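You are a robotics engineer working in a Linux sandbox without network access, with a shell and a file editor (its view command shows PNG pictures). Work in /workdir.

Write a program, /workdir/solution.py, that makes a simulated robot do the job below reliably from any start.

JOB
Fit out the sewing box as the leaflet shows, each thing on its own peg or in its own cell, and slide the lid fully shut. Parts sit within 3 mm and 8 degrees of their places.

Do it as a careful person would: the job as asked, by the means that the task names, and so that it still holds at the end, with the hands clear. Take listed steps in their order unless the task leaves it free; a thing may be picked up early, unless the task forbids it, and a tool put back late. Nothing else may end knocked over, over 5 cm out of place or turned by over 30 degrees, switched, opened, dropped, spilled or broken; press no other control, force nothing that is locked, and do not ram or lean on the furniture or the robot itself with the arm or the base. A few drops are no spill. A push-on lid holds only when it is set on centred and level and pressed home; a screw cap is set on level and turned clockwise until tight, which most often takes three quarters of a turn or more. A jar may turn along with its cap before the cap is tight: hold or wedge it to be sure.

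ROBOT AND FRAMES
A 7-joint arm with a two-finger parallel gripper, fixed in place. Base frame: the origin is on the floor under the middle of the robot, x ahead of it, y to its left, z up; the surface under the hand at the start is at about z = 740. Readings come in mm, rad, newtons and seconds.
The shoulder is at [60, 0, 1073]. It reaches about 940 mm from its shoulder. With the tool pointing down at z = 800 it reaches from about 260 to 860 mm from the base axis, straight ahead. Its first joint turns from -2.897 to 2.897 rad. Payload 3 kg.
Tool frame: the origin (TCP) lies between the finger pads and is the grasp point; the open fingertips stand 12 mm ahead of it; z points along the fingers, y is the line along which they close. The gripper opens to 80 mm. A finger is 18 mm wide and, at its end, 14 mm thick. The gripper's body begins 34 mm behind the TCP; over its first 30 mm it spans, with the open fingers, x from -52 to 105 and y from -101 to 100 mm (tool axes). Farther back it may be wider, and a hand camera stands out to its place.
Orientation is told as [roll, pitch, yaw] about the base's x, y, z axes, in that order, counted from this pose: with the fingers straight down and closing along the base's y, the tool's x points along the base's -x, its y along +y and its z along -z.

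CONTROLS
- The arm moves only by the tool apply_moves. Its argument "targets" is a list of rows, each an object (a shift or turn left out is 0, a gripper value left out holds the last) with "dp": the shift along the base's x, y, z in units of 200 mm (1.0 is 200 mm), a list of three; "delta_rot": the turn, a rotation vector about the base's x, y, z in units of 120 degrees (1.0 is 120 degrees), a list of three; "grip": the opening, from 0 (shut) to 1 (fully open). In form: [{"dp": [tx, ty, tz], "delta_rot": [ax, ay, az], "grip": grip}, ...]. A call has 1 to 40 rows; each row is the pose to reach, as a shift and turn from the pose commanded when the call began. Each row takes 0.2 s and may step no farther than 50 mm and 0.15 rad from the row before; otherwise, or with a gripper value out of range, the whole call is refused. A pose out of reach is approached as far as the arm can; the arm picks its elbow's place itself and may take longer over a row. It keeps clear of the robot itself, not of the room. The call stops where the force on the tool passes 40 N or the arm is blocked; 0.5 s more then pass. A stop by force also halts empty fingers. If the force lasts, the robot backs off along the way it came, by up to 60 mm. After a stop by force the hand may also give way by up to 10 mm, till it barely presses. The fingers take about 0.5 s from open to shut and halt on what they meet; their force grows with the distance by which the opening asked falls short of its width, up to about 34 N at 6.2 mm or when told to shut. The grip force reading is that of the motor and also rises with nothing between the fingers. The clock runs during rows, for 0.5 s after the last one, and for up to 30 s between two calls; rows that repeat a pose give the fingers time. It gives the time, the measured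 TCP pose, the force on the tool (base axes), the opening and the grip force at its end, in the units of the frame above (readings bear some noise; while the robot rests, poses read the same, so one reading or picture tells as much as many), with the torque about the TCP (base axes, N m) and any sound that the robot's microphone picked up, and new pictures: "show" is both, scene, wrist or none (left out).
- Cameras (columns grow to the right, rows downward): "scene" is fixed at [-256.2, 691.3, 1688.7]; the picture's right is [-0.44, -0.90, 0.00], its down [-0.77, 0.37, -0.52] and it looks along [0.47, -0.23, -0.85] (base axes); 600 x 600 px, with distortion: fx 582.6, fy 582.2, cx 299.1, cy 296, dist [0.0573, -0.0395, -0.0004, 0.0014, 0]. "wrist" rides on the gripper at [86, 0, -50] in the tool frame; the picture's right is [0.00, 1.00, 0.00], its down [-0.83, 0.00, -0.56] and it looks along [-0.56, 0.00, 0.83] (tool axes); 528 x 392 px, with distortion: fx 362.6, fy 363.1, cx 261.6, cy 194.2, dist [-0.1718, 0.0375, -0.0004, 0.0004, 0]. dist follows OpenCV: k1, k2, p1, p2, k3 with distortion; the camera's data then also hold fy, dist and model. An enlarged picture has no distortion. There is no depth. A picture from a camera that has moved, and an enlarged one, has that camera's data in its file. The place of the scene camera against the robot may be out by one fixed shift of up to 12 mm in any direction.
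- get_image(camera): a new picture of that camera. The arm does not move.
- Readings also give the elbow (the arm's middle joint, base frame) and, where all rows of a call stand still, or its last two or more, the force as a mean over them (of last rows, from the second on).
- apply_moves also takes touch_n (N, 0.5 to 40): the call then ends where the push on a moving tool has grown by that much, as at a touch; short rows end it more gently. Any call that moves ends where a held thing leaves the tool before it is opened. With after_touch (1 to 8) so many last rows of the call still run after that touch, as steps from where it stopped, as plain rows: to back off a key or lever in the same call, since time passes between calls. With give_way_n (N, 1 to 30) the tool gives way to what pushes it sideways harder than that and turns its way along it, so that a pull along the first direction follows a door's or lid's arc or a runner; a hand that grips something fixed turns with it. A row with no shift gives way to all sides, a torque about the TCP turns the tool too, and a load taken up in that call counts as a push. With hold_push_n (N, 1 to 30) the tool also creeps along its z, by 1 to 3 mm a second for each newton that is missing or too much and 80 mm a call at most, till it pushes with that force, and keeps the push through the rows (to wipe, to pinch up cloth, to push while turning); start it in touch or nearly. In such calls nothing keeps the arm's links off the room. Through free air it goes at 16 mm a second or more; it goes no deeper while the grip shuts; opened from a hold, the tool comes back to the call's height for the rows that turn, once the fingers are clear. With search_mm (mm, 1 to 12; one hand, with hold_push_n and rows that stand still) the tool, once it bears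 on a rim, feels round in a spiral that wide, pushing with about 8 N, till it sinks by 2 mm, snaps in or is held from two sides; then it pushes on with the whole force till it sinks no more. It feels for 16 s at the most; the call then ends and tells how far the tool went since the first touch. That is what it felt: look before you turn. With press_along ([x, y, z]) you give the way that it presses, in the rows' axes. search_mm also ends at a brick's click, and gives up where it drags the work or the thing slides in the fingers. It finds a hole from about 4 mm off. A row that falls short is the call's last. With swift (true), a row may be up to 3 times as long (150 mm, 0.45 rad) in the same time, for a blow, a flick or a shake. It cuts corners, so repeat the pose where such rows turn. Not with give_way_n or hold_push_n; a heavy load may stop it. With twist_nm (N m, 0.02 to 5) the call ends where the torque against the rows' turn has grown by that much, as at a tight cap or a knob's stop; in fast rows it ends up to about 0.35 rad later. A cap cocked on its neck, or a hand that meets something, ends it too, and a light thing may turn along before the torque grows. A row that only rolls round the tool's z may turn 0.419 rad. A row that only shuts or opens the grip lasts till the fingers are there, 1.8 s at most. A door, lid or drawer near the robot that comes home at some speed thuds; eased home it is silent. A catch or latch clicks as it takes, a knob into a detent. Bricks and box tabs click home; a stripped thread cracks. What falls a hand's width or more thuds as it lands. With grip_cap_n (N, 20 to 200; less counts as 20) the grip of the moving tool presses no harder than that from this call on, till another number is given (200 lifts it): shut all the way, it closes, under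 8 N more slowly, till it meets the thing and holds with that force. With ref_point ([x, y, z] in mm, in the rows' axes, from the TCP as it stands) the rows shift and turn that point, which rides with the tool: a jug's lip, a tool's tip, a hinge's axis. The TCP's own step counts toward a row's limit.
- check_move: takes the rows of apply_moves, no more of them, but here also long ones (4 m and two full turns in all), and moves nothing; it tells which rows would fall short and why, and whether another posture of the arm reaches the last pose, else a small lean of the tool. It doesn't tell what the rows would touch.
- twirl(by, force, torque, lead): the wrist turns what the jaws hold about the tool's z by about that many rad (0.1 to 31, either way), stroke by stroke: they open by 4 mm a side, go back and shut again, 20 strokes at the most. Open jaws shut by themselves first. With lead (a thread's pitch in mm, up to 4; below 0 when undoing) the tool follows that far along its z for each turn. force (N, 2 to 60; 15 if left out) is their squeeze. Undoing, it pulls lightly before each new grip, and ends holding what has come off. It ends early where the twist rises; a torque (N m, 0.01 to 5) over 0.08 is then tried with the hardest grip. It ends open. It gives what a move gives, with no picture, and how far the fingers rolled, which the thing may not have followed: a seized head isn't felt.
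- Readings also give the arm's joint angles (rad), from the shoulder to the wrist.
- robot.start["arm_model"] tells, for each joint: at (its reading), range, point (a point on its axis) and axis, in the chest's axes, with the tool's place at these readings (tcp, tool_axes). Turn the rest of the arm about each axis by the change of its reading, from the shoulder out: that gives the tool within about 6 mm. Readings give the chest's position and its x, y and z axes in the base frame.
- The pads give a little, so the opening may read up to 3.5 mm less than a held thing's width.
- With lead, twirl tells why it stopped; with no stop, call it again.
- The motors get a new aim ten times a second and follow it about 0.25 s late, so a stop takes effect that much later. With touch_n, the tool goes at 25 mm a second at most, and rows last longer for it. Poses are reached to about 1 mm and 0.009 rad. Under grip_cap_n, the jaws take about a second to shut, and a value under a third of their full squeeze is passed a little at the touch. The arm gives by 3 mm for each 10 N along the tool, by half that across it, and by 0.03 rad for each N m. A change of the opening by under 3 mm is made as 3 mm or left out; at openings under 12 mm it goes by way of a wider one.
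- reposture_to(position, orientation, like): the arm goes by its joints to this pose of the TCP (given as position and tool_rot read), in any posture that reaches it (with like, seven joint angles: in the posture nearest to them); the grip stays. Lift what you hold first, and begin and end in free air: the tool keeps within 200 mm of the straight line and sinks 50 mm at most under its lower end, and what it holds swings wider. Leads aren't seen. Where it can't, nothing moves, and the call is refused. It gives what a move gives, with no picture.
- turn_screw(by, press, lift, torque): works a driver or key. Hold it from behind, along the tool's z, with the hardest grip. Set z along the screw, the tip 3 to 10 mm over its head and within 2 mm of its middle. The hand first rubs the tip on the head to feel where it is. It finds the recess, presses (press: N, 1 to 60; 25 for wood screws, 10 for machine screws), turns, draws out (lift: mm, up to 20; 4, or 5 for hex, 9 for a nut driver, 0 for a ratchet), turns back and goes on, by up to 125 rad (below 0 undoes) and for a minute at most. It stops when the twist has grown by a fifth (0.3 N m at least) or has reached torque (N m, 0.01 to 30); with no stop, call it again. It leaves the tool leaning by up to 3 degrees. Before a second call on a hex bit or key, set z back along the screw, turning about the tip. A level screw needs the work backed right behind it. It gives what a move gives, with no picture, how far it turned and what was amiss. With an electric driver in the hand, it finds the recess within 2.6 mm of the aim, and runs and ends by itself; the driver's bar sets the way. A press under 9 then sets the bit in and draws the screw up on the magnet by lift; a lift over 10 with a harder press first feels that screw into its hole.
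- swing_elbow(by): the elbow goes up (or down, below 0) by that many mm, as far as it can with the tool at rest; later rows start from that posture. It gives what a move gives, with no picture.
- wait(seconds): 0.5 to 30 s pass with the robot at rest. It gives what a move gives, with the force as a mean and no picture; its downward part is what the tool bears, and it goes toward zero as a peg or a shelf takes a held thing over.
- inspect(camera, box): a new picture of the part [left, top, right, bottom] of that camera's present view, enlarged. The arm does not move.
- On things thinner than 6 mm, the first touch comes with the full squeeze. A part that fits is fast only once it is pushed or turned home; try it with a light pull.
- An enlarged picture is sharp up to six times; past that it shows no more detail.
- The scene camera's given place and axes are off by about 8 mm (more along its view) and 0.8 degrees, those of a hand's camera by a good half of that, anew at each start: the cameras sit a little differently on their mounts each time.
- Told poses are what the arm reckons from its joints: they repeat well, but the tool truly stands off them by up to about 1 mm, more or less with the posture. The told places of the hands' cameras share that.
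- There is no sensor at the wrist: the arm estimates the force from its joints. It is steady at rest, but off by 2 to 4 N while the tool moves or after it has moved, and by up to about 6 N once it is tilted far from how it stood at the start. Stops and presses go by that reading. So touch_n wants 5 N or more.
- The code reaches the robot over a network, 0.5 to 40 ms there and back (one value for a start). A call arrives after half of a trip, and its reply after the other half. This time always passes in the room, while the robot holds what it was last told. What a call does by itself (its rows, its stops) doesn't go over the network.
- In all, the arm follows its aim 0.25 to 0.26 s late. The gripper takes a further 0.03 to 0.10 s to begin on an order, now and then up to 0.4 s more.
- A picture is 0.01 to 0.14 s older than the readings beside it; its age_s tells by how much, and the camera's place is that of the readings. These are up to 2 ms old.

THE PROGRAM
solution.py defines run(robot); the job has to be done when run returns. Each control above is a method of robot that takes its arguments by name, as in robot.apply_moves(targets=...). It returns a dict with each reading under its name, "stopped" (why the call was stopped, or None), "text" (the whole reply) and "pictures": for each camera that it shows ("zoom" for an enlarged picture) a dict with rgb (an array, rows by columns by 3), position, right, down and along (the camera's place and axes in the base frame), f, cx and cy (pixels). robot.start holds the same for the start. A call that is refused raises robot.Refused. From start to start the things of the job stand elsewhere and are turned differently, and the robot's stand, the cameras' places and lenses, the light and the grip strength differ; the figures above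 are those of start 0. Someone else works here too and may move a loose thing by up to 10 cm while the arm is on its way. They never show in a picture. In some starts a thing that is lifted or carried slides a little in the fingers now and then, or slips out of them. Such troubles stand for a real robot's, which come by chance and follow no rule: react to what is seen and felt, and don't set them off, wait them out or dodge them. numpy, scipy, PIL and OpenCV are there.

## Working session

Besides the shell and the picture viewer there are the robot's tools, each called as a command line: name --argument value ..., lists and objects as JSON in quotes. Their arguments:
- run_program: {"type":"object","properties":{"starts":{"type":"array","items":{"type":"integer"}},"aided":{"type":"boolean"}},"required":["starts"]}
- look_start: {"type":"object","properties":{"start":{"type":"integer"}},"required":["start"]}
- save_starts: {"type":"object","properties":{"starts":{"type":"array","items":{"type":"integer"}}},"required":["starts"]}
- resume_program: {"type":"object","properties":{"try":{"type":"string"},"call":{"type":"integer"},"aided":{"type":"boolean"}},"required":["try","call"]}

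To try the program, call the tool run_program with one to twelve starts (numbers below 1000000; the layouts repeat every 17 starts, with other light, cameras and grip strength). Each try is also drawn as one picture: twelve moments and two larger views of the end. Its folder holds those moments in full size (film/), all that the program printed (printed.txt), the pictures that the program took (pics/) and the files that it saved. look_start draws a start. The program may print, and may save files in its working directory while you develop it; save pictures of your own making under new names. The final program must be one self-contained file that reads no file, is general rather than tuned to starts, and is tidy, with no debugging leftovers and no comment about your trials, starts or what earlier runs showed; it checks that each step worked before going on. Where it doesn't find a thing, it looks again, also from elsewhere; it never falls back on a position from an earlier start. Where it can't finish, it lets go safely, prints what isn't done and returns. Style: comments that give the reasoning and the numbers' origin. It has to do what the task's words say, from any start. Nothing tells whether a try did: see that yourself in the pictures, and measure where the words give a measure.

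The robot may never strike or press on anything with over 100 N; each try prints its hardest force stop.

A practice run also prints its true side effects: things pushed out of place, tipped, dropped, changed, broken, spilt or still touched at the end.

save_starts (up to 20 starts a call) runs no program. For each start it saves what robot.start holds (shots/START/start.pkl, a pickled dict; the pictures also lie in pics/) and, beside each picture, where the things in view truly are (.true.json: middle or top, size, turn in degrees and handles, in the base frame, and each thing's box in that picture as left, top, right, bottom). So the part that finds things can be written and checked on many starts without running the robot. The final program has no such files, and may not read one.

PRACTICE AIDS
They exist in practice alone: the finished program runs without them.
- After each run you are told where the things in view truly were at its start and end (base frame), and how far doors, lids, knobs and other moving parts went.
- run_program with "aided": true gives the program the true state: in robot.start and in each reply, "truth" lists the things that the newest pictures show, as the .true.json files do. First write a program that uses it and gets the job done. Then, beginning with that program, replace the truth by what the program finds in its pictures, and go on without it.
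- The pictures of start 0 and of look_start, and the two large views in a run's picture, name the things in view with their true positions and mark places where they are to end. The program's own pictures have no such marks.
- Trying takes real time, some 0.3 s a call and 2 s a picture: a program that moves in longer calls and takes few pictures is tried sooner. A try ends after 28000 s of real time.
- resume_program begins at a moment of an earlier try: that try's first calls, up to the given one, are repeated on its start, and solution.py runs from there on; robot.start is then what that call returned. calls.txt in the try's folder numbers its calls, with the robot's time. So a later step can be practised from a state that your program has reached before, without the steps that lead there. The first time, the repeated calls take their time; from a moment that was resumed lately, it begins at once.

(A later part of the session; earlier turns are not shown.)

```bash
cd /workdir && cat src/f_bench.py
```

```text
# ------------------------------------------------------------------- bench

class Stuck(Exception):
    """The job can't go on; the text tells why."""


def aimed(point, yaw, pitch, far):
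    """The tool pose that puts a point in the middle of the wrist picture, so far away."""
    return shift(*point) @ turn(Z, yaw) @ turn(Y, pitch) @ DOWN @ shift(*-carry(MOUNT, far * Z))


def best_of(found):
    return max(found, key=lambda pair: pair[0])


class Bench:
    """What is known of the table and the things on it, and the ways to look and move there."""

    def __init__(self, robot, box, lid, others):
        self.robot, self.arm, self.camera, self.scene = robot, Arm(robot), Camera(), Camera()
        self.box, self.lid, self.parts = box, lid, [box, lid, *others]
        self.board = None
        self.ground, self.leaflet, self.clutter = [], [], []
        self.held, self.hold = None, None       # the part in the fingers and its pose in the tool frame

    def known(self, *but):
        """The parts that stand somewhere known; one in the fingers doesn't count."""
        return [part for part in self.parts if part.pose is not None and part not in (self.held, *but)]

    def things(self, *but):
        return self.known(*but) + self.leaflet + self.clutter

    def obstacles(self, *but):
        return self.ground + self.things(*but)

    def cover(self, *but):
        """All that may hide something; the lid is milky enough to count."""
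        return self.known(*but) + self.leaflet + [self.held] * (self.held not in (None, *but))

    def in_box(self, points, margin=0):
        """Which points are in, over or within the margin of the box."""
        return (abs(carry(inv(self.box.pose), points)[..., :2]) - margin < (118, 75.5)).all(-1)

    def on_table(self, points):
        """Which points lie where a part may be: on the table, within 16 cm of the board."""
        x, y, _ = carry(inv(self.board), points).T
        return (abs(x) < BOARD_HALF[0] + 160) & (y > -BOARD_HALF[1] - 50) & (y < BOARD_HALF[1] + 160)

    # ---- moving

    def has_room(self, tools, mm, fine=False):
        """At which tool poses the open hand and its load have so much room."""
        obstacles = self.obstacles()
        room = clearance(obstacles, tools, OPEN, fine, mm)
        if self.held:
            load = np.array([carry(tool @ self.hold, self.held.shape.skin) for tool in tools])
            room = np.minimum(room, distance(obstacles, load, mm).min(1))
        return room >= mm

    def travel(self, goal, opening=None):
        """Up, across and down to a pose, as low as leaves 12 mm of room; tells whether it got there.
        If the arm's posture is in the way, it is tried once more from a fresh one."""
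        arm = self.arm
        for _ in range(2):
            arm.unwind()
            least_span = min(480, span(arm.aim[:3, 3]), span(goal[:3, 3]))
            for high in max(arm.aim[2, 3], goal[2, 3]) + np.arange(0, 400, 20):
                start, end = raised(arm.aim, high), raised(goal, high)
                tools = np.array(route(start, end, 15, least_span))
                if self.has_room(tools, 12).all() and self.has_room(tools, 12, fine=True).all():
                    break
            stride, poses = 30 if self.held else 45, []
            for a, b in itertools.pairwise([arm.aim, start, end, goal]):
                if not np.allclose(a, b):
                    # The arm lags behind: a repeated row keeps it from cutting the corner.
                    poses += route(a, b, stride, least_span) + [b]
            arrived = arm.follow(poses, opening)
            if not arm.stalled:
                break
        return arrived

    # ---- looking

    def snap(self):
        view = View(self.robot.get_image(camera="wrist")["pictures"]["wrist"], self.camera, self.arm.opening)
        if self.held:
            self.held.pose = view.tool @ self.hold
        return view

    def view_from(self, goal):
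        self.travel(goal, None if self.held else OPEN)
        return self.snap()

    def overview(self, point, yaw, pitch, far):
        """A view from high above, with less pitch where the arm couldn't reach so far."""
        goals = np.array([aimed(point, yaw, less, far) for less in np.arange(pitch, -30, -3)])
        return self.view_from(goals[np.maximum(strain(goals), 6).argmin()])

    def survey(self, swing=0):
        """Two rows of four views that overlap and cover the board and 15 cm round it."""
        yaw = heading(self.board[:3, 1]) + swing
        spots = [(x, -80, 30, 340) for x in (345, 115, -115, -345)]
        spots += [(x, 170, 25, 370) for x in (-345, -115, 115, 345)]
        return [self.overview(carry(self.board, (x, y, 5)), yaw, pitch, far) for x, y, pitch, far in spots]

    def look_at(self, points, far, cover, count=2):
        """Views of these points from different sides, chosen to hide little of them."""
        centre, views = points.mean(0), []
        goals = np.array([aimed(centre, yaw, pitch, far * factor) for yaw, pitch, factor
                          in grid(np.arange(0, 360, 20), (-20, -5, 10, 25), (1, 1.4))])
        eyes = (goals @ MOUNT)[:, :3, 3]
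        costs = strain(goals) + 6 * (norm(eyes - centre, axis=1) / far - 1)
        costs[~self.has_room(goals, 20)] = np.inf
        for thing in cover:
            if norm(thing.middle - centre) < thing.shape.radius + 100:
                back = inv(thing.pose)
                costs += [15 * thing.shape.hides(carry(back, points), carry(back, eye)).mean() for eye in eyes]
        # Long edges tell nothing along their length, so the views have to differ across a thing.
        extent = np.cov(points.T, bias=True) + 80 * np.eye(3)
        sights = unit((eyes - centre) @ np.linalg.cholesky(inv(extent)))
        while len(views) < count and np.isfinite(costs.min()):
            best = (costs + abs(spin(goals) - spin(self.arm.aim)) / 60).argmin()
            views.append(self.view_from(goals[best]))
            costs += 12 * ramp(sights @ sights[best], np.cos(0.8), np.cos(0.25))
        return views

    def look_at_part(self, part):
        points = carry(part.pose, part.kind.core[:16])
        return self.look_at(points, 145 + 0.9 * part.shape.radius, self.cover(part))

    def find(self, part, views, near=None, radius=np.inf, wanted=1):
        """Where in the views this part may be, as (likeness, pose), best first."""
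        others, cover, top = self.things(part), self.cover(part), self.board[2, 3] + BOARD_HEIGHT

        def allowed(points, inside=False):
            close = True if near is None else norm((points - near)[:, :2], axis=1) < radius
            right_side = True if part in (self.box, self.lid) else self.in_box(points) == inside
            return close & right_side & self.on_table(points) & (distance(others, points, 1) > 0)

        found = search(part.kind, views, [top - 3], allowed, cover, wanted)
        if near is not None and part is self.lid:
            found += search(part.kind, views, [top + SILL + 4], allowed, cover)
        elif near is not None and part is not self.box and self.in_box(near, 40):
            # In the box it may lie on the floor, on the block or on top of a peg.
            levels = top + FLOOR + np.array([0, 14, 28])
            found += search(part.kind, views, levels, lambda points: allowed(points, True), cover)
        return distinct(part.kind, found)

    def fit(self, part, views):
        """The part's likeness and pose in the views, if it is about where it is thought to be."""
        cover, spread = self.cover(part), spread_of(1.5, min(4, 90 / part.shape.radius))
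        return best_variant(part.kind, refine(part.shape, part.pose, views, spread, cover), views, cover)

    def guesses(self, part):
        """Places where the part may be, from ever wider searches."""
        if part.pose is not None:
            last = np.r_[part.middle[:2], self.board[2, 3]]
            yield part.pose
            yield from [pose for _, pose in self.find(part, self.look_at(last[None], 300, []), last)[:2]]
        for swing in (90, 0):
            yield from [pose for _, pose in self.find(part, self.survey(swing))[:3]]
            if part is not self.box:
                views = self.look_at(self.box.middle[None], 230 + swing / 2, [], 3)
                yield from [pose for _, pose in self.find(part, views, self.box.middle, 140)[:2]]

    def locate(self, part):
        """Measure a part from close by, after searching for it if need be.
        Gives the views that show it; none if it isn't found."""
        before = np.eye(4) if part.pose is None else part.pose
        for guess in self.guesses(part):
            part.pose = guess
            views, expected = self.look_at_part(part), part.middle
            if part is not self.box and self.in_box(expected):
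                self.track(self.box, views)
            found = [self.fit(part, views)] + ([self.fit_base(part, views)] if part is self.box else [])
            if best_of(found)[0] < 0.6:
                found += self.find(part, views, expected, 25 + 0.3 * part.shape.radius)
            if best_of(found)[0] < LIKELY:
                found += self.find(part, views, expected)
            score, pose = best_of(found)
            if score > LIKELY and norm(carry(pose, part.shape.middle) - expected) > 25:
                part.pose = pose
                views = self.look_at_part(part)
                score, pose = self.fit(part, views)
            if score > LIKELY:
                part.pose = part.kind.nearest(pose, before)
                return views
        part.pose = None
        return []

    def find_tab(self, tape, views):
        """Turn the tape measure's pose so that x points to its metal tab; False if that doesn't
        show.  The tab is a gap in the yellow of the case, in views that face it."""
        tab, spins = grid([25.7, 27], [-2.2, 0, 2.2], [6.5, 9, 11.5]), stances((X, 0, 360, 180))
        votes, seen = np.zeros((2, len(spins)))

        def tally(views):
            for view, (i, spun) in itertools.product(views, enumerate(spins)):
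                pose = tape.pose @ spun
                eye = carry(inv(pose), view.eye)
                if abs(heading(eye - tab[0])) < 50:
                    points = carry(pose, tab[tape.shape.hides(tab, 2 * tab[0] - eye, 1)])
                    pixels = view.project(points[view.sees(points, self.cover())])
                    votes[i] += (1 - 2 / 255 * sample(view.mask("yellow"), pixels)).sum()
                    seen[i] += len(pixels)
            return views

        def face(i):
            flank = carry(tape.pose @ spins[i], [(18.2, -17.5, 4), (25.2, 0, 4), (18.2, 17.5, 4)])
            return tally(self.look_at(flank, 160, self.cover(), 1))

        views = list(tally(views))
        for i in (0, 60, 120, 30, 90, 150, *range(15, 180, 30)):
            if votes.max() < 4 and seen[i] < 4:
                views += face(i)
        views += face(votes.argmax())
        tape.pose = tape.pose @ spins[votes.argmax()]
        align_tab(tape, views)
        return votes.max() >= 4

    def fit_base(self, base, views):
        """Likeness and pose of the box, the block or the holder, which are light and get shoved a little.
        Rightly placed, the box has a likeness of about 0.65, but slid along its walls still up to 0.5."""
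        cover, fits = self.cover(base), []
        shoves = sorted(grid(*[range(-21, 22, 7)] * 2), key=norm) if base is self.box else [(0, 0)]
        for mm, shove, handicap in ((1.2, (0, 0), 1), *((3, shove, 0.9) for shove in shoves)):
            spread = spread_of((mm, mm, 0.4), (0.02, 0.02, mm / 3))
            pose = refine(base.shape, base.pose @ shift(*shove), views, spread, cover)
            fits.append((handicap * likeness(base.kind, pose, views, cover), pose))
            if len(fits) > 1 and best_of(fits)[0] > 0.55:
                break
        return best_of(fits)

    def track(self, part, views):
        """Follow a base; tells whether the views show it near where it was.  The block is half hidden."""
        score, pose = self.fit_base(part, views)
        seen = score > (SURE if part is self.box else 0.2)
        if seen:
            self.move(part, pose)
        return seen

    def move(self, base, pose):
        """Note a new pose of a base; what is in the box has gone along."""
        change = pose @ inv(base.pose)
        for part in self.known(base) if base is self.box else []:
            if self.in_box(part.middle):
                part.pose = change @ part.pose
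        base.pose = pose

    def relocate(self, base):
        """Measure a base anew, wherever it is now."""
        before = base.pose
        found = self.locate(base)
        after, base.pose = base.pose, before
        if not found:
            raise Stuck(f"the {base.kind.name} is no longer in sight")
        self.move(base, after)

    def follow_bases(self, bases, views):
        for base in bases:
            if not self.track(base, views):
                self.relocate(base)

    def watch_box(self):
        """An enlarged view of the box from the fixed camera."""
        whole = View(self.robot.start["pictures"]["scene"], self.scene)
        middle, half = whole.project(self.box.middle) - MARGIN, 190 * whole.scale(self.box.middle)
        corners = np.clip(np.r_[middle - half, middle + half], 0, whole.rgb.shape[0] - 2 * MARGIN)
        reply = self.robot.inspect(camera="scene", box=[int(c) for c in corners])
        return View(reply["pictures"]["zoom"], self.scene)

    def box_marks(self, watch):
        """Points, 4 mm apart, at which a watch shows the box's wood or what is in it."""
        points = carry(self.box.pose, grid(np.arange(-135, 136, 4), np.arange(-92, 93, 4), [DIVIDER_HEIGHT]))
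        warm = np.maximum.reduce([watch.mask(colour) for colour in ("brown", "wood", "red", "yellow")])
        return points[sample(cv2.dilate(warm, np.ones((5, 5))), watch.project(points)) > 128]

    def clear_watch(self):
        """A watch that shows a fair share of the box's 2400 marks; the elbow may have to get out of the way."""
        for mm in (-70, -70, 300):
            if len(self.box_marks(watch := self.watch_box())) > 600:
                return watch
            self.arm.swing_elbow(mm)
        return self.watch_box()

    def box_shift(self, before, after):
        """The way that the box has gone between two watches, by matching its marks.
        The fixed camera is off by a centimetre or two, but that doesn't change."""
        points = self.box_marks(before)
        tones = sample(before.tones, before.project(points))

        def unlike(way):
            moved = sample(after.tones, after.project(points + way))
            return np.minimum(norm(moved - tones, axis=1), 3).sum()

        rough = min(grid(*[np.arange(-100, 101, 4)] * 2, [0]), key=unlike)
        way = min(rough + grid(*[np.arange(-3, 4)] * 2, [0]), key=unlike)
        return way * (unlike(way) < 0.8 * unlike(np.zeros(3)))

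    # ---- taking stock

    def rough_board(self):
        """The board as the fixed camera shows it, good to about 3 cm."""
        picture = self.robot.start["pictures"]["scene"]
        for yaw in (0, 40, -80):
            if yaw:     # the arm may have hidden it
                self.arm.go(shift(*SHOULDER) @ turn(Z, yaw) @ shift(*-SHOULDER) @ self.arm.aim)
                picture = self.robot.get_image(camera="scene")["pictures"]["scene"]
            self.scene.balance([picture])
            board = find_board([View(picture, self.scene)], TABLE + BOARD_HEIGHT)
            if board is not None:
                return board
        raise Stuck("the blue board is not in sight")

    def find_box(self, views):
        """Find the box, and on it calibrate the wrist camera."""
        top = self.board[2, 3] + BOARD_HEIGHT
        rough = [guess for view in views for guess in propose(BOX, BOX.usual, view, top, self.on_table, ())]
        for _, pose, _ in sorted(rough, key=lambda guess: -guess[0])[:3]:
            middle = carry(pose, BOX.shape.middle)
            around = [self.overview(middle, bearing(middle) + yaw, pitch, 290)
                      for yaw, pitch in ((-75, 5), (-40, 35), (0, -10), (45, 30), (90, 0), (130, 25))]
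            # Views with the box off their middle keep its heading apart from the camera's roll.
            around += [view for view in views if view.sees(carry(pose, BOX.shape.edges[:, :3])).mean() > 0.4]
            fits = []
            for start in (pose, pose @ half_turn(Z)):       # only the low sill tells its ends apart
                self.camera.error = np.eye(4)
                fitted = calibrate(self.camera, BOX.shape, calibrate(self.camera, BOX.shape, start, around), around)
                fits.append((likeness(BOX, fitted, around), (fitted, self.camera.error)))
            score, (pose, self.camera.error) = best_of(fits)
            # A good camera gives 0.67 here, and half of that with the ends mistaken.
            if score > 0.37:
                self.camera.clarity = min(1.0, score / 0.67) ** 1.3
                return pose
        raise Stuck("the sewing box is not in sight")

    def take_stock(self):
        """Find everything before anything is moved, so that the hand can keep clear of it."""
        self.board = self.rough_board()
        views = self.survey()
        self.camera.balance([{"rgb": view.rgb} for view in views])
        self.box.pose = self.find_box(views)
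        self.board = find_board(views, self.box.pose[2, 3])
        if self.board is None:
            raise Stuck("the blue board is not in sight")
        table = Shape(1).solid((-900, 900), (-600, 600), (-200, 0))
        self.ground = [Thing(board_shape(), self.board), Thing(table, self.board)]
        self.leaflet, self.clutter = find_leaflet(views[4:], self.board), find_clutter(views, self.board)
        # Big things first: they hide the small ones.
        kinds = sorted({part.kind for part in self.parts[1:]},
                       key=lambda kind: (kind is not RACK, -kind.shape.radius, kind.name))
        sure = [self.box]
        for kind in kinds:
            parts = [part for part in self.parts if part.kind is kind]
            for part, (score, pose) in zip(parts, self.find(parts[0], views, wanted=len(parts))):
                part.pose = pose
                sure += [part] * bool(score > SURE)
        for part in self.parts:
            if part not in sure:
                self.locate(part)
```

```bash
cd /workdir && sed -n 1,300p src/g_job.py
```

```text
# --------------------------------------------------------------------- job

ASTRAY = 6.0        # a part that is farther than this from its place isn't on its seat


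class Place:
    """A seat on the last of some bases: the box, the block in the box, or the holder.

    Where the fingers don't fit beside a part, it is let go up to drop mm above
    its seat; guided tells that a peg or groove then leads it down.
    """

    def __init__(self, bases, seat, drop=0, guided=True):
        self.bases, self.seat, self.drop, self.guided = bases, seat, drop, guided

    @property
    def pose(self):
        return self.bases[-1].pose @ self.seat


class Fitting(Part):
    """A part that has a place of its own."""

    def __init__(self, kind, *place):
        super().__init__(kind)
        self.place = Place(*place)

    @property
    def home(self):
        return self.place.pose

    def errors(self):
        """How far it is from its place: mm and degrees, infinite if that isn't known."""
        if self.pose is None or self.place.bases[-1].pose is None:
            return np.inf, np.inf
        home = self.home
        pose = self.kind.nearest(self.pose, home)
        degrees = angle(pose[:3, 2], home[:3, 2]) if self.kind.is_round else np.degrees(norm(rotvec(home, pose)))
        return norm(self.middle - carry(home, self.shape.middle)), degrees

    def is_home(self):
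        """Within the task's 3 mm and 8 degrees, less a little for the measuring."""
        mm, degrees = self.errors()
        return mm < 2.5 and degrees < 7

    def settle(self):
        """Once home it rests level on its seat: keep only the measured shift and heading."""
        off = inv(self.home) @ self.kind.nearest(self.pose, self.home)
        self.pose = self.home @ shift(*off[:2, 3]) @ turn(Z, heading(off[:3, 0]))


def leaflet_steps(box):
    """The parts in the leaflet's order, each with its place as the leaflet shows it.
    A divider's x points away from the tall wall at one of its ends."""
    block = Fitting(BLOCK, [box], shift(0, CELL_Y, FLOOR), 22, False)
    return [
        Fitting(LONG, [box], shift(0, LONG_Y, FLOOR)),
        *(Fitting(SHORT, [box], shift(x, CELL_Y, FLOOR) @ turn(Z, 90)) for x in (-SHORT_X, SHORT_X)),
        *(Fitting(reel, [box], shift(x, PEG_Y, FLOOR), 23.5) for reel, x in zip(REELS, PEG_XS)),
        Fitting(THIMBLE, [box], shift(POST_X, PEG_Y, POST_SEAT), 10),
        block,
        *(Fitting(BOBBIN, [box, block], shift(*pin, BLOCK_TOP), 9.5) for pin in PINS),
        Fitting(TAPE, [box], shift(CELL_X, CELL_Y, FLOOR), 22, False),
        Fitting(CUSHION, [box], shift(-CELL_X, CELL_Y, FLOOR), 30, False),
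    ]


class Job:
    def __init__(self, robot):
        self.box, self.lid, self.rack = Part(BOX), Part(LID), Part(RACK)
        self.steps = leaflet_steps(self.box)
        self.bench = Bench(robot, self.box, self.lid, [self.rack, *self.steps])
        self.arm = self.bench.arm
        self.width = 0.0            # of the held part between the pads
        self.bias = np.eye(4)       # by which the picture misplaces the held part
        self.failed = []            # tool poses that have failed for the present part
        self.parked = set()         # the parts that have been set on a free spot
        # Heights of the lid's nose over the sill, try by try: the grooves' mouth is 6 mm high, the lid 3.
        self.lid_lifts = itertools.cycle((1.7, 0.8, 2.6))

    # ---- planning

    def takes(self, part):
        """The options for taking the part from where it is; the pads need 3 mm of play each."""
        pose, kind = part.pose, part.kind
        if len(kind.alike) >= len(SPINS) and abs(pose[2, 2]) < 0.998:
            # Spin a leaning round thing in thought so that one of the grips closes level.
            pose = pose @ turn(Z, heading(pose[2, :2]))
        # The pads need not stand square to a small lying thing: closing, they swing it round.
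        swings = np.array([0, -15, 15] if part.can_roll and part.shape.radius < 20 else [0])
        poses = [nudge(pose, np.r_[0, 0, 0, 0, 0, np.radians(swing)], part.middle) @ same
                 for swing in swings for same in kind.alike]
        costs, rolls = np.repeat(abs(swings) / 3, len(kind.alike)), (0,) if kind is LID else (0, -8, 8, -16, 16)
        return Options(kind.grips, poses, costs, self.bench.obstacles(part), 6, self.failed, rolls)

    def gives(self, part, place, grips, count):
        """The options for letting the part go at count heights over a seat; the pads open by 2 mm each."""
        drops = np.r_[np.linspace(0, place.drop, count if place.drop else 1), place.drop + np.r_[0.7, 1.5, 3]]
        poses = [shift(z=drop + 0.3) @ place.pose @ same for drop in drops for same in part.kind.alike]
        costs = drops * (0.15 if place.guided else 0.5) + 6 * np.maximum(drops - place.drop, 0)
        return Options(grips, poses, np.repeat(costs, len(part.kind.alike)), self.bench.obstacles(part), 4)

    def parks(self, part, grips, tilt):
        """The options for setting the part down on a free spot of the board, upright (tilt 0)
        or lying (90).  The camera leaves the hand no quarter turn close to the board, so a round
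        part may be let go leaning, by up to half the angle at which it would topple."""
        bench, shape = self.bench, part.shape
        spots = carry(bench.board, grid(np.arange(-330, 331, 15), np.arange(-150, 151, 15), [BOARD_HEIGHT]))
        awkward = abs(span(spots) - 540) / 12
        rests = [(turn(X, -tilt), 0)] + [(turn(X, tilt), 6)] * bool(tilt)
        if part.kind.is_round:
            leans = np.arange(0, heading([shape.middle[2], shape.solids[:, 3].max()]) / 2 + 1, 15)
            rests = [(turn(Y, side * (tilt + lean)), lean / 10) for lean in leans for side in (-1, 1)]
        poses, costs = [], []
        for (rest, cost), spun in itertools.product(rests, SPINS):
            rest = part.kind.grounded(rest)
            rest = spun @ shift(*-carry(rest, shape.middle)[:2]) @ rest
            if not poses or not part.kind.is_round:
                points = spots[:, None] + carry(rest, shape.skin[:14])
                room = distance(bench.things(part), points, 70).min(1)
                inward = (BOARD_HALF - abs(carry(inv(bench.board), points)[..., :2])).min((1, 2))
                scores = np.where((room > 6) & (inward > 5), room + np.minimum(inward, 50) - awkward, -np.inf)
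            poses.append(shift(*spots[scores.argmax()] + 0.3 * Z) @ rest)
            costs.append(cost if np.isfinite(scores.max()) else np.inf)
        return Options(grips, poses, costs, bench.obstacles(part), 8, self.failed)

    def slots(self, part):
        """The places in which a divider may stand on end in the holder's free slots."""
        on_end = shift(z=SLOT_FLOOR + part.shape.solids[:, 3].max()) @ turn(Z, 90) @ turn(Y, 90)
        others = self.bench.known(part, self.rack)
        return [Place([self.rack], shift(x) @ on_end @ shift(z=-DIVIDER_HEIGHT / 2) @ twin)
                for x in SLOT_XS for twin in (np.eye(4), *part.kind.twins)
                if self.rack.pose is not None and distance(others, carry(self.rack.pose, [(x, 0, 20)]), 8) == 8]

    def plan_aside(self, part, takes):
        """A plan to stand the part on a free spot, and the place if it needs one for that.
        Upside down, or lying in a tight spot, it may have to be laid down first.  A flat divider
        offers only its long edges, and held so it can only be stood on end, in the holder."""
        grips = part.kind.grips
        upright, lying = (Plan(takes, self.parks(part, grips, tilt)) for tilt in (0, 90))
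        choices = [(upright.cost, upright, None), (lying.cost + (100 if part in self.parked else 12), lying, None)]
        if np.isinf(upright.cost) and part.kind in (LONG, SHORT):
            for slot in self.slots(part):
                plan = Plan(takes, self.gives(part, slot, grips, 1))
                choices.append((plan.cost, plan, slot))
        return min(choices, key=lambda choice: choice[0])[1:]

    def choose(self, part):
        """A plan for the part's next move, and the place where that ends (None for a free spot)."""
        takes, gives = self.takes(part), self.gives(part, part.place, part.kind.grips, 9)
        direct, ideal = Plan(takes, gives), Plan(gives)
        # Setting it down on the way is a second move, worth it only for a much better plan.
        if direct.cost > ideal.cost + 9:
            aside, place = self.plan_aside(part, takes)
            if aside.cost + ideal.cost < direct.cost:
                return aside, place
        return direct, part.place

    # ---- handling

    def grasp(self, part, plan, views):
        """Grip the part; False if it has moved since the views or isn't held as planned."""
        arm, bench, width = self.arm, self.bench, plan.grip.width
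        relative = inv(part.pose) @ plan.tools[0]
        opening = width + 6 + 2 * np.clip(plan.rooms[0] - 3, 0, 4)
        if bench.travel(shift(z=50) @ plan.tools[0], opening):
            view, cover = bench.snap(), bench.cover(part)
            pose = refine(part.shape, part.pose, [view] + views, spread_of(0.5, 15 / part.shape.radius), cover)
            in_sight = view.sees(carry(pose, part.kind.core), cover).mean() > 0.5
            if in_sight and likeness(part.kind, pose, [view], cover) < 0.2:
                return False
            tool = pose @ relative
            arm.go(shift(z=45) @ tool)
            if arm.feel(tool) or norm(arm.pose[:3, 3] - tool[:3, 3]) < 1.5:
                arm.grip(0)
                # The pads give, so the opening reads up to 3.5 mm under the width.
                if max(1, width - 4.5) < arm.opening < width + 2:
                    planned = inv(plan.grip.pose)
                    bench.held, bench.hold = part, inv(arm.pose) @ tool @ planned
                    bench.hold[1, 3] = planned[1, 3]        # the pads have centred it
                    self.width, self.bias, arm.load = width, np.eye(4), arm.opening
                    return True
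                arm.grip(opening)
            arm.rise(50)
        self.failed.append(plan.tools[0])
        return False

    def let_go(self, opening):
        bench = self.bench
        bench.held.pose, bench.held = self.arm.pose @ bench.hold, None
        self.arm.grip(opening)
        self.arm.rise(50)

    @contextlib.contextmanager
    def carrying(self):
        """A part that slips out on the way is looked for under where the hand then was."""
        try:
            yield
        except Dropped:
            self.let_go(0)

    def transfer(self, part, views, plan, place):
        if self.grasp(part, plan, views):
            with self.carrying():
                self.arm.rise(45)
                if place:
                    self.set_in(part, place, plan.tools[-1])
                else:
                    self.set_down(part, plan)

    def measure_hold(self, view):
        """See how the part sits in the fingers.  One view tells distance poorly, so the part is taken
        to slide only as gravity pulls it, to pivot between the pads, or to rock on a narrow flange.
        The greater changes are tried while there is doubt, and have to fit clearly better."""
        bench, fits = self.bench, []
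        part, axes, pads = bench.held, view.tool[:3, :3], carry(view.tool, (0, 0, TIP - 5))
        along = np.c_[np.cross(axes[:, 1], Z), axes[:, 1], Z]
        changes = [(0.6, 0, 0, 1), (4, 0, 0, 0.8)] + [(2, 0, pivot, 0.7) for pivot in (-8, 8, -16, 16, -24, 24)]
        changes += [(2, rock, 0, 0.7) for rock in (-6, 6, -12, 12) if part.kind.is_round]
        for mm, rock, pivot, handicap in changes:
            if (rock or pivot) and best_of(fits)[0] > SURE:
                break
            start = nudge(part.pose @ self.bias, np.r_[0, 0, 0, axes @ np.radians([rock, pivot, 0])], pads)
            # The lid's knob sits square between the pads, more exactly than the picture could tell.
            askew = 0.02 if part is self.lid else 2.5 if rock else 0.5
            degrees = askew, mm * min(1.7, 120 / part.shape.radius), askew
            spread = spread_of((0.3, 0.3, mm), degrees, along, axes, part.middle - pads)
            pose = refine(part.shape, start, [view], spread)
            fits.append((handicap * likeness(part.kind, pose, [view]), pose @ inv(self.bias)))
        score, pose = best_of(fits)
        if score > 0.15:
            part.pose = pose
            if part.kind is TAPE:       # closing, the pads may have rolled it
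                align_tab(part, [view])
            bench.hold = inv(view.tool) @ part.pose
        return score

    def carry_to(self, tool):
        """Take the held part there and measure it in the fingers; gives the view."""
        self.bench.travel(tool)
        view = self.bench.snap()
        self.measure_hold(view)
        return view

    def aim_at(self, part, place, tool):
        """Hold the part over its place until one picture from there has measured both.
        Gives the plan for letting it go, or None."""
        bench, doubtful = self.bench, list(place.bases)
        for _ in range(4):
            foot = carry(tool @ bench.hold, part.shape.skin)[:, 2].min()
            view = self.carry_to(shift(z=self.box.pose[2, 3] + RIM + 13 - foot) @ tool)
            lost = [base for base in place.bases if not bench.track(base, [view]) and base in doubtful]
            for base in lost:
                doubtful.remove(base)
                bench.relocate(base)
            gives = self.gives(part, place, [Grip(inv(bench.hold), self.width)], 30)
            gives.prefer(tool)
            plan = Plan(gives)
            if np.isinf(plan.cost):
                break
            tool = plan.tools[0]
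            if not lost and norm((tool - view.tool)[:2, 3]) < 10 and norm(rotvec(view.tool, tool)) < 0.3:
                return plan
        return None

    def lower_divider(self, part, goal):
        """A divider has 0.5 mm of play at each end.  So it is dipped in at the tall wall
        first, laid against that wall, and only then levelled and led down into its ribs."""
        arm, home = self.arm, part.home
        end, dip = part.shape.solids[:, 0].min(), 2 * (part.kind is LONG)
        way = []
        for x, z, degrees in ((2, 60, dip), (2, 40, dip), (-1, 40, dip), (-1, 37, dip / 3), (-0.5, 30, 0)):
            change = shift(end + x, 0, z) @ turn(Y, -degrees) @ shift(-end)
            way += route(way[-1] if way else arm.aim, home @ change @ inv(home) @ goal, 2.5 if z < 60 else 10)
        # The bevels need some push to guide it; it is down when it meets the floor.
        if arm.follow(way, touch_n=12):
            arm.feel(shift(z=-2) @ goal, touch=12)
        return arm.pose[2, 3] < goal[2, 3] + 8

    def set_in(self, part, place, tool):
        """Aim the held part by a picture and lower it by feel.  If it strikes something twice,
        it is tried a little to each side; a divider has no room for that."""
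        arm, in_grooves = self.arm, part.kind in (LONG, SHORT) and place is part.place
        for aside in [(0, 0)] * 2 + [(0, 1.2), (0, -1.2), (1.2, 0), (-1.2, 0)] * (not in_grooves):
            plan = self.aim_at(part, place, tool)
            if plan is None:
                break
            tool = plan.tools[0]
            goal = shift(*aside) @ tool
            arm.go(raised(goal, arm.aim[2, 3]))
            if (self.lower_divider(part, goal) if in_grooves
                    else arm.feel(goal, 25) or arm.pose[2, 3] < goal[2, 3] + 1.5):
                self.let_go(self.width + 4 + 2 * np.clip(plan.rooms[0] - 3, 0, 3))
                part.pose = place.pose
                return
        self.set_down(part)

    def set_down(self, part, plan=None):
        """Set the held part on a free spot, to be taken again from there."""
        arm, bench = self.arm, self.bench
```

```bash
cd /workdir && sed -n 301,600p src/g_job.py
```

```text
        for _ in range(3):
            for tilt in (0, 90):
                if plan is None or np.isinf(plan.cost):
                    plan = Plan(self.parks(part, [Grip(inv(bench.hold), self.width)], tilt))
            if np.isinf(plan.cost):
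                break
            planned = plan.tools[-1]
            goal = planned @ inv(plan.grip.pose)
            self.carry_to(shift(z=25 + part.shape.radius / 3) @ planned)
            tool = part.kind.nearest(goal, planned @ bench.hold) @ inv(bench.hold)
            if not arm.stalled:
                arm.feel(raised(tool, arm.aim[2, 3]), 0)
                # 12 N level a divider that has pivoted between the pads.
                arm.feel(shift(z=-0.8) @ tool, touch=12)
            if not arm.stalled:
                self.let_go(self.width + 12)
                self.parked.add(part)
                return
            self.failed.append(planned)
            plan = None
        raise Stuck(f"there is no way to set the {part.kind.name} down")

    def drag(self, part, way):
        """Move a part along under the shut fingertips, which press 2.5 mm (about 8 N) into it.
        On a lying part they may lean and bear on one edge, along which it rolls as far
        as along the board.  False if the hand has no room."""
        arm, bench, shape = self.arm, self.bench, part.shape
        enter, leave = shape.spans(shape.middle[None], part.pose[2:3, :3], 0)
        top, base = (leave[leave > enter].max() - 2.5) * Z, shift(*part.middle) @ turn(Z, heading(way))
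        leans, closings = (range(-30, 31, 15), (90, 270)) if part.can_roll else ([0], range(0, 360, 15))
        tips = [Grip(base @ turn(Y, lean) @ pinch(top, closing, tilt, 0, 0).pose @ shift(9 * np.sign(tilt)), 0)
                for lean, tilt, closing in itertools.product(leans, leans, closings)]
        plan = Plan(*(Options(tips, [pose], 0, bench.obstacles(part), 0) for pose in (np.eye(4), shift(*way))))
        if np.isinf(plan.cost):
            return False
        edge = plan.tools[0][:3, 1]
        roll = edge * np.sign(edge @ way) * norm(way) / 2 * part.can_roll
        start, end = shift(*-roll) @ plan.tools[0], shift(*roll) @ plan.tools[1]
        if bench.travel(shift(z=35) @ start, 0) and arm.feel(shift(z=4) @ start):
            arm.follow(route(arm.aim, start, 1) + route(start, end, 2) + [end] * 2)
            part.pose = shift(*way) @ part.pose
        arm.rise(50)
        return True

    def roll_apart(self, part, wanted):
        """Roll a lying part 15 mm toward where the wanted one could be taken; tells whether it did."""
        bench, pose, middle = self.bench, part.pose, part.middle
        for way in np.outer((15, -15, 30, -30, 45, -45), unit(np.cross(pose[:3, 2], Z))):
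            part.pose = shift(*way) @ pose
            # It has to end clear of other things, and on the same side of the board's edge.
            level = np.ptp(distance(bench.ground, np.array([middle + way / 2, middle + 1.5 * way]), 30)) < 1
            free = level and distance(bench.things(part), carry(part.pose, part.shape.skin), 3).min() > 2
            helps = free and np.isfinite(self.choose(wanted)[0].cost)
            part.pose = pose
            if helps and self.drag(part, 15 * unit(way)):
                return True
        return False

    def make_room(self, part):
        """Free a part that the hand can't get at, by moving it or a loose neighbour; False if none can be."""
        def gap(other):
            return distance([part], carry(other.pose, other.shape.skin), 100).min()

        bench = self.bench
        loose = [other for other in bench.known(part) if other in self.steps and not other.is_home()]
        if part.can_roll and self.roll_apart(part, part):
            return True
        for other in sorted(loose, key=gap):
            if gap(other) < 60 and (views := bench.locate(other)):
                plan, place = self.plan_aside(other, self.takes(other))
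                if np.isfinite(plan.cost):
                    self.transfer(other, views, plan, place)
                elif not (other.can_roll and self.roll_apart(other, part)):
                    continue
                bench.locate(other)
                return True
        return False

    def is_seated(self, part, views):
        """Whether the views show the part down on its seat; if so, its pose is measured.  It is half
        hidden there, so a fit that keeps it on the seat counts unless a free one is clearly better."""
        bench, cover, before = self.bench, self.bench.cover(part), part.pose
        mm, starts = (0.6, [(0, 0)]) if part.place.guided else (2.5, [(0, 0), (5, 0), (-5, 0), (0, 5), (0, -5)])
        spread = spread_of((mm, mm, 0.4), (0.3, 0.3, mm))
        poses = [refine(part.shape, part.home @ shift(*start), views, spread, cover) for start in starts]
        score, part.pose = best_of((likeness(part.kind, pose, views, cover), pose) for pose in poses)
        # An empty seat gives a likeness under 0.1.
        if score > 0.17:
            rivals = [bench.fit(part, views)] + (bench.find(part, views, part.middle, 25) if score < 0.6 else [])
            if score > 0.8 * best_of(rivals)[0]:
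                return True
            part.pose = best_of(rivals)[1]
            if part.is_home():
                part.settle()
                return True
        part.pose = before
        return False

    def install(self, part):
        """Move the part until a look shows it in its place; False if that doesn't come about."""
        bench, self.failed = self.bench, []
        self.arm.swing_elbow(300)       # left to itself, it drifts to one side
        # A part that nothing guides may bounce aside; the worse it has, the more drags that is worth.
        worth = iter(() if part.place.guided else (1.6, 1.9, 2.5, 2.5))
        for _ in range(14):
            if part.errors()[0] < 12:
                views = bench.look_at_part(part)
                bench.follow_bases(part.place.bases, views)
                if self.is_seated(part, views):
                    way = (part.home - part.pose)[:3, 3] * (1, 1, 0)
                    if norm(way) > next(worth, np.inf) and self.drag(part, way):
                        continue
                    if part.is_home():
                        return True
            views = bench.locate(part)
            if not views:
                return False
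            if part.is_home():
                part.settle()
                return True
            # Where the tape's tab doesn't show, it will on a free spot.
            hidden = part.kind is TAPE and not bench.find_tab(part, views) and part not in self.parked
            plan, place = self.plan_aside(part, self.takes(part)) if hidden else self.choose(part)
            if np.isfinite(plan.cost):
                self.transfer(part, views, plan, place)
            elif part.errors()[0] < ASTRAY or not self.make_room(part):
                return False
        return False

    def recheck(self):
        """Before the lid goes on: see that no part was put out of place by a later one."""
        bench = self.bench
        views = bench.look_at(carry(self.box.pose, [(0, 0, FLOOR)]), 220, bench.cover(), 3)
        bench.follow_bases([self.box], views)
        for part in self.steps:
            good = part.is_home() and self.is_seated(part, views) and part.is_home()
            if not good and part.place.bases[-1].pose is not None:
                self.install(part)

    # ---- the lid

    def lid_pose(self, depth, lift=0.5):
        """The lid with its nose so far into the grooves, and so high over the sill."""
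        return self.box.pose @ shift(MOUTH_X + LID_HALF - depth, 0, SILL + lift)

    def lid_depth(self):
        """How far the lid is in its grooves; 0 if it is elsewhere."""
        start = self.lid_pose(0)
        x, y, z = carry(inv(start) @ self.lid.pose, (KNOB_X, 0, 0))
        return KNOB_X - x if np.hypot(y, z) < 4 and norm(rotvec(start, self.lid.pose)) < 0.1 else 0

    def lid_at(self, depth):
        return Options(LID.grips, [self.lid_pose(depth)], 0, self.bench.obstacles(self.lid), 6)

    def tare_lid(self):
        """The lid's nose is out of the picture, 16 cm from the knob, where the fit's least
        bias would be millimetres.  So learn that bias while the held lid still lies flat."""
        bench, pose = self.bench, self.arm.pose @ self.bench.hold
        flat = shift(*pose[:2, 3], self.box.pose[2, 3]) @ turn(Z, heading(pose[:3, 0]))
        if abs(pose[2, 3] - flat[2, 3]) < 2.5 and norm(rotvec(pose, flat)) < 0.03:
            pose = flat
        view = bench.snap()
        self.measure_hold(view)
        self.bias = inv(pose) @ self.lid.pose
        bench.hold = inv(view.tool) @ pose

    def draw_lid_out(self):
        """If the held lid's nose is in the grooves, pull it out lengthwise: lifting would lift the box."""
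        arm, pose = self.arm, self.arm.pose @ self.bench.hold
        x, y, z = carry(inv(self.lid_pose(0)) @ pose, (-LID_HALF, 0, 0))
        if x < 8 - LID_HALF and abs(y) < 12 and -25 < z < 7 and angle(pose[:3, 0], self.box.pose[:3, 0]) < 25:
            arm.follow(route(arm.aim, shift(*(12 - LID_HALF - x) * pose[:3, 0]) @ arm.aim, 4), touch_n=20)

    def enter_lid(self, watch):
        """Lead the held lid half way into its grooves; False if it doesn't go in.  If its nose misses,
        the light box is shoved along without a force that could be felt, so the fixed camera watches."""
        arm, bench, lift = self.arm, self.bench, next(self.lid_lifts)
        self.carry_to(self.lid_pose(-20, 25) @ inv(bench.hold))
        earlier, watch = watch, bench.clear_watch()
        if arm.stalled or norm(bench.box_shift(earlier, watch)) > 3:
            return False
        tool = self.lid_pose(-10, lift) @ inv(bench.hold)
        arm.go(raised(tool, arm.aim[2, 3]))
        arm.feel(tool)
        # The hand's own small error of angle tells at the nose too: make up for it.
        nose = carry(bench.hold, (-LID_HALF, 0, 0))
        amends = shift(*carry(tool, nose) - carry(arm.pose, nose))
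        # The mouth narrows from 6 mm to 4, so the nose is laid on the sill once it is in.
        for stage in ([(-8, lift), (4, lift), (8, lift - 1.8)], [(20, lift - 1.8)], [(40, lift - 1.5)]):
            tools = [arm.aim] + [amends @ self.lid_pose(*step) @ inv(bench.hold) for step in stage]
            arm.follow([pose for a, b in itertools.pairwise(tools) for pose in route(a, b, 2)], touch_n=15)
            self.lid.pose = arm.pose @ bench.hold
            shove = bench.box_shift(watch, bench.watch_box())
            if self.lid_depth() - norm(shove) < min(stage[-1][0] - 5, 25):
                bench.move(self.box, shift(*shove) @ self.box.pose)
                return False
        arm.follow(route(arm.aim, self.lid_pose(130) @ inv(bench.hold), 5), touch_n=20)
        return True

    def push_lid(self):
        """Push the lid home with one finger behind the knob, so that only its own weight
        rubs in the grooves.  3 mm more than the way needs move the box, not the lid.
        Tells whether the finger got behind the knob."""
        arm, play = self.arm, 4
        plan = Plan(self.takes(self.lid), self.lid_at(GROOVE_LENGTH + play + 3))
        if np.isinf(plan.cost):
            raise Stuck("the lid's knob is out of reach")
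        start, end = plan.tools
        self.bench.travel(shift(z=25) @ start, plan.grip.width + 2 * play)
        if behind := arm.feel(start):
            arm.feel(end, 20, 20)
            arm.go(shift(*play * self.box.pose[:3, 0]) @ arm.aim, 2)
            self.lid.pose = self.lid_pose(GROOVE_LENGTH)
        arm.rise(50)
        return behind

    def fetch_lid(self, views):
        """Bring the lid into its grooves.  If it leans on something, or doesn't go in, lay it flat for a new try."""
        bench, lid, watch = self.bench, self.lid, None
        if lid.middle[2] < self.box.pose[2, 3] + 18:
            bench.relocate(self.box)
            watch = bench.clear_watch()
        ends = self.takes(lid), self.lid_at(-20), self.lid_at(130)
        plan = Plan(*ends)
        if watch is None or np.isinf(plan.cost):
            parks, watch = self.parks(lid, LID.grips, 0), None
            plan = Plan(*ends, parks) if np.isfinite(plan.cost) else Plan(ends[0], parks)
        if np.isinf(plan.cost):
            raise Stuck("the lid can't be brought to its grooves")
        if self.grasp(lid, plan, views):
            with self.carrying():
                if watch:
                    self.tare_lid()
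                    self.arm.rise(45)
                    if self.enter_lid(watch):
                        self.let_go(self.width + 12)
                        return
                self.draw_lid_out()
                self.arm.rise(45)
                self.set_down(lid, None if watch else plan)

    def shut_lid(self):
        """Move the lid until a look shows it shut; False if that doesn't come about."""
        self.failed, pushed_from = [], np.inf
        for _ in range(14):
            views = self.bench.locate(self.lid)
            if not views:
                return False
            if np.isfinite(pushed_from):
                self.bench.follow_bases([self.box], views)
            depth = self.lid_depth()
            if depth > GROOVE_LENGTH - 1.2:
                return True
            # A lid that a push hasn't moved is against a stop, and more would only shove the box.
            # The depth can read 2 mm short; past the end wall's face, 4 mm before it, only the end is left.
            if abs(depth - pushed_from) < 1.5:
                return depth > GROOVE_LENGTH - 3.5
            if depth == 0:
                self.fetch_lid(views)
            elif self.push_lid():
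                pushed_from = depth
        return False

    # ---- the whole

    def work(self):
        """Do all steps; tells whether the lid is shut.  It stays off while a part is seen to be astray."""
        self.bench.take_stock()
        for part in self.steps:
            if all(base is self.box or base.errors()[0] < ASTRAY for base in part.place.bases):
                self.install(part)
        self.recheck()
        return not any(ASTRAY < part.errors()[0] < np.inf for part in self.steps) and self.shut_lid()

    def retire(self):
        """Put down what is still held, and take the hand clear."""
        arm, bench = self.arm, self.bench
        with self.carrying():
            if bench.held:
                with contextlib.suppress(Stuck):
                    self.set_down(bench.held)
            if bench.held:
                arm.feel(shift(z=TABLE - arm.aim[2, 3]) @ arm.aim)
                self.let_go(OPEN)
        arm.go(raised(arm.aim, TABLE + 220))


def run(robot):
    job, shut = Job(robot), False
    try:
        shut = job.work()
    except (Stuck, robot.Refused) as trouble:
        print("Stopped:", trouble)
    with contextlib.suppress(robot.Refused):
        job.retire()
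    undone = [f"the {part.kind.name} is not seen in its place" for part in job.steps if not part.is_home()]
    undone += ["the lid is not shut"] * (not shut)
    print("Not done: " + "; ".join(undone) if undone else "Done: all parts are in place and the lid is shut.")
```

```bash
cd /workdir && cp solution.py /tmp/dev028.py && cp -r src src_028 && python3 build.py && tail -5 solution.py && cat build.py dev/h_drop.py dev/h_a.py && python3 dev/sm.py 028_start53 | cut -c1-200 | head -150
```

```text
2304 lines
    with contextlib.suppress(robot.Refused):
        job.retire()
    undone = [f"the {part.kind.name} is not seen in its place" for part in job.steps if not part.is_home()]
    undone += ["the lid is not shut"] * (not shut)
    print("Not done: " + "; ".join(undone) if undone else "Done: all parts are in place and the lid is shut.")
import sys,glob
s=''.join(open(f).read() for f in sorted(glob.glob('/workdir/src/*.py')))
if len(sys.argv)>1:
    s+='\n_ONLY = %s\n'%(sys.argv[2] if len(sys.argv)>2 else None)+open('/workdir/dev/trace.py').read()
    for f in sys.argv[3:]: s+=open(f).read()
compile(s,'solution.py','exec'); open('/workdir/solution.py','w').write(s); print(len(s.split('\n')),'lines')

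_travel, _dropped = Bench.travel, set()
def _travel_drop(self, goal, opening=None):
    part = self.held
    if part is None or part in _dropped or part.kind not in _DROP:
        return _travel(self, goal, opening)
    if "rng" not in _S: _S["rng"] = np.random.default_rng(int(self.robot.start["pictures"]["scene"]["rgb"].sum()) + _SEED)
    _dropped.add(part); share = _S["rng"].choice(_SHARES); follow = self.arm.follow
    def cut(poses, *a, **k):
        self.arm.follow = follow
        follow(poses[:max(1, int(len(poses) * share))]); _say("  HOOK drop", part.kind.name, share, carry(inv(self.box.pose), (self.arm.pose @ self.hold)[:3, 3]))
        self.arm.grip(self.arm.opening + 5); self.arm.grip(0); raise Dropped
    self.arm.follow = cut
    return _travel(self, goal, opening)
Bench.travel = _travel_drop
Job.shut_lid = lambda self: True
_DROP, _SHARES, _SEED = (LONG, SHORT), (0.1, 0.4, 0.7, 1.0), 0
== 028_start53
[74s p16] locate bobbin find0.66 find0.61 find0.69 find0.80,0.77,0.75 fit0.41 find0.26,0.18 [164.4 -290.9 1.6] tilt 90 yaw 138 | e [-0.1 -0.6 0.8] tilt 90 yaw -43.0
[83s p18] locate long divider fit0.62 [-327.9 -54.2 17.8] tilt 0 yaw -115 | e [0.9 -0.2 0.3] tilt 0 yaw -115.0
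[83s p18] plan True cost 1.0 grip 0.6 w 5 rooms [7.7 6.3] (tilt 0 spin -60 r 736) (tilt 0 spin 37 r 681)
[96s p19] HOOK drop long divider 0.7 [-107.7 -7.5 72.3]
[98s p19] DROPPED  [-108.8 -22.1 66.3] force [-0.8, 0.9, -0.2] q [1 -1 47]
[136s p23] locate long divider fit0.04 find find0.43,0.16 fit0.36 [-5.9 66.8 35.1] tilt 19 yaw 135 | e [115.9 -3.6 -15.3] tilt 89 yaw -49.0
[136s p23] plan True cost inf grip 0.6 w 5 rooms [-2.6 0.] (tilt 48 spin 30 r 734) (tilt 45 spin -143 r 681)
[136s p23] make_room False
[149s p25] locate short divider fit0.56 find0.56 [-250.2 -38. 23.2] tilt 0 yaw 45 | e [0.1 -0. -0.2] tilt 0 yaw 45.0
[149s p25] plan True cost 0.0 grip 0.0 w 5 rooms [8.1 10.] (tilt 0 spin 106 r 709) (tilt 0 spin -57 r 644)
[167s p26] HOOK drop short divider 0.4 [-172.7 -33.7 72.5]
[169s p26] DROPPED  [-6.3 135.9 66.3] force [0.0, 0.5, 1.2] q [8 -7 45]
[186s p30] locate short divider fit0.02 find0.40,0.26,0.17 fit0.62 [-162.2 -61.5 11.] tilt 57 yaw -173 | e [0.8 0.1 -0.5] tilt 123 yaw 7.0
[186s p30] plan True cost inf grip 0.6 w 5 rooms [0. 0.] (tilt 53 spin -78 r 656) (tilt 45 spin -57 r 636)
[196s p32] locate short divider fit0.50 find0.50 [-199. -38.3 24.] tilt 0 yaw 45 | e [1.1 -0.5 0.5] tilt 0 yaw 45.0
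[213s p33] HOOK drop short divider 0.7 [188.9 -169.6 71.8]
[215s p33] DROPPED  [-142. -152. 65.7] force [-0.6, 0.2, -1.4] q [-27 15 29]
[230s p37] locate short divider fit0.00 find0.58,0.17 fit0.49 [158. -162.8 2.8] tilt 90 yaw -1 | e [0.8 0.2 0.1] tilt 90 yaw -1.0
[230s p37] make_room True
[237s p39] locate short divider fit0.66 [-162.1 -61.8 11.] tilt 58 yaw -173 | e [0.7 -0.2 0.4] tilt 123 yaw 7.0
[237s p39] plan True cost inf grip 0.6 w 5 rooms [0. 0.] (tilt 53 spin -78 r 656) (tilt 45 spin -57 r 636)
[237s p39] make_room False
[247s p41] locate short divider fit0.59 find0.59 [158.3 -163.2 3.6] tilt 90 yaw -1 | e [0.6 -0.3 0.9] tilt 90 yaw -1.0
[247s p41] plan True cost inf grip 0.6 w 5 rooms [0. 0.] (tilt 90 spin -40 r 504) (tilt 45 spin -50 r 625)
[247s p41] make_room False
[264s p44] track box True 0.51 [481.7 515.2 748.5] -45.9
[286s p46] locate long divider fit0.33 find0.31,0.26,0.17 [-10.8 66.3 35.3] tilt 21 yaw 134 | e [64.7 34. -1.1] tilt 93 yaw -35.0
[286s p46] plan True cost inf grip 0.6 w 5 rooms [0. 0.] (tilt 49 spin 30 r 735) (tilt 45 spin -142 r 681)
[286s p46] make_room False
[315s p48] locate short divider fit0.51 find0.50 [-187. -68.6 10.8] tilt 57 yaw -173 | e [0.1 -0.1 0.4] tilt 123 yaw 7.0
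[315s p48] plan True cost inf grip 0.6 w 5 rooms [0. 0.] (tilt 53 spin -78 r 656) (tilt 45 spin -55 r 635)
[315s p48] make_room False
[327s p50] locate short divider fit0.58 find0.57 [134.8 -164.1 3.6] tilt 90 yaw -1 | e [0.3 0.2 0.7] tilt 90 yaw -1.0
[327s p50] plan True cost inf grip 0.6 w 5 rooms [0. 0.] (tilt 90 spin -40 r 504) (tilt 45 spin -49 r 626)
[327s p50] make_room False
[327s p50] recheck ['56.2', '156.0', '169.1']
[333s p50] end cpu 137s mem 294 MB
```

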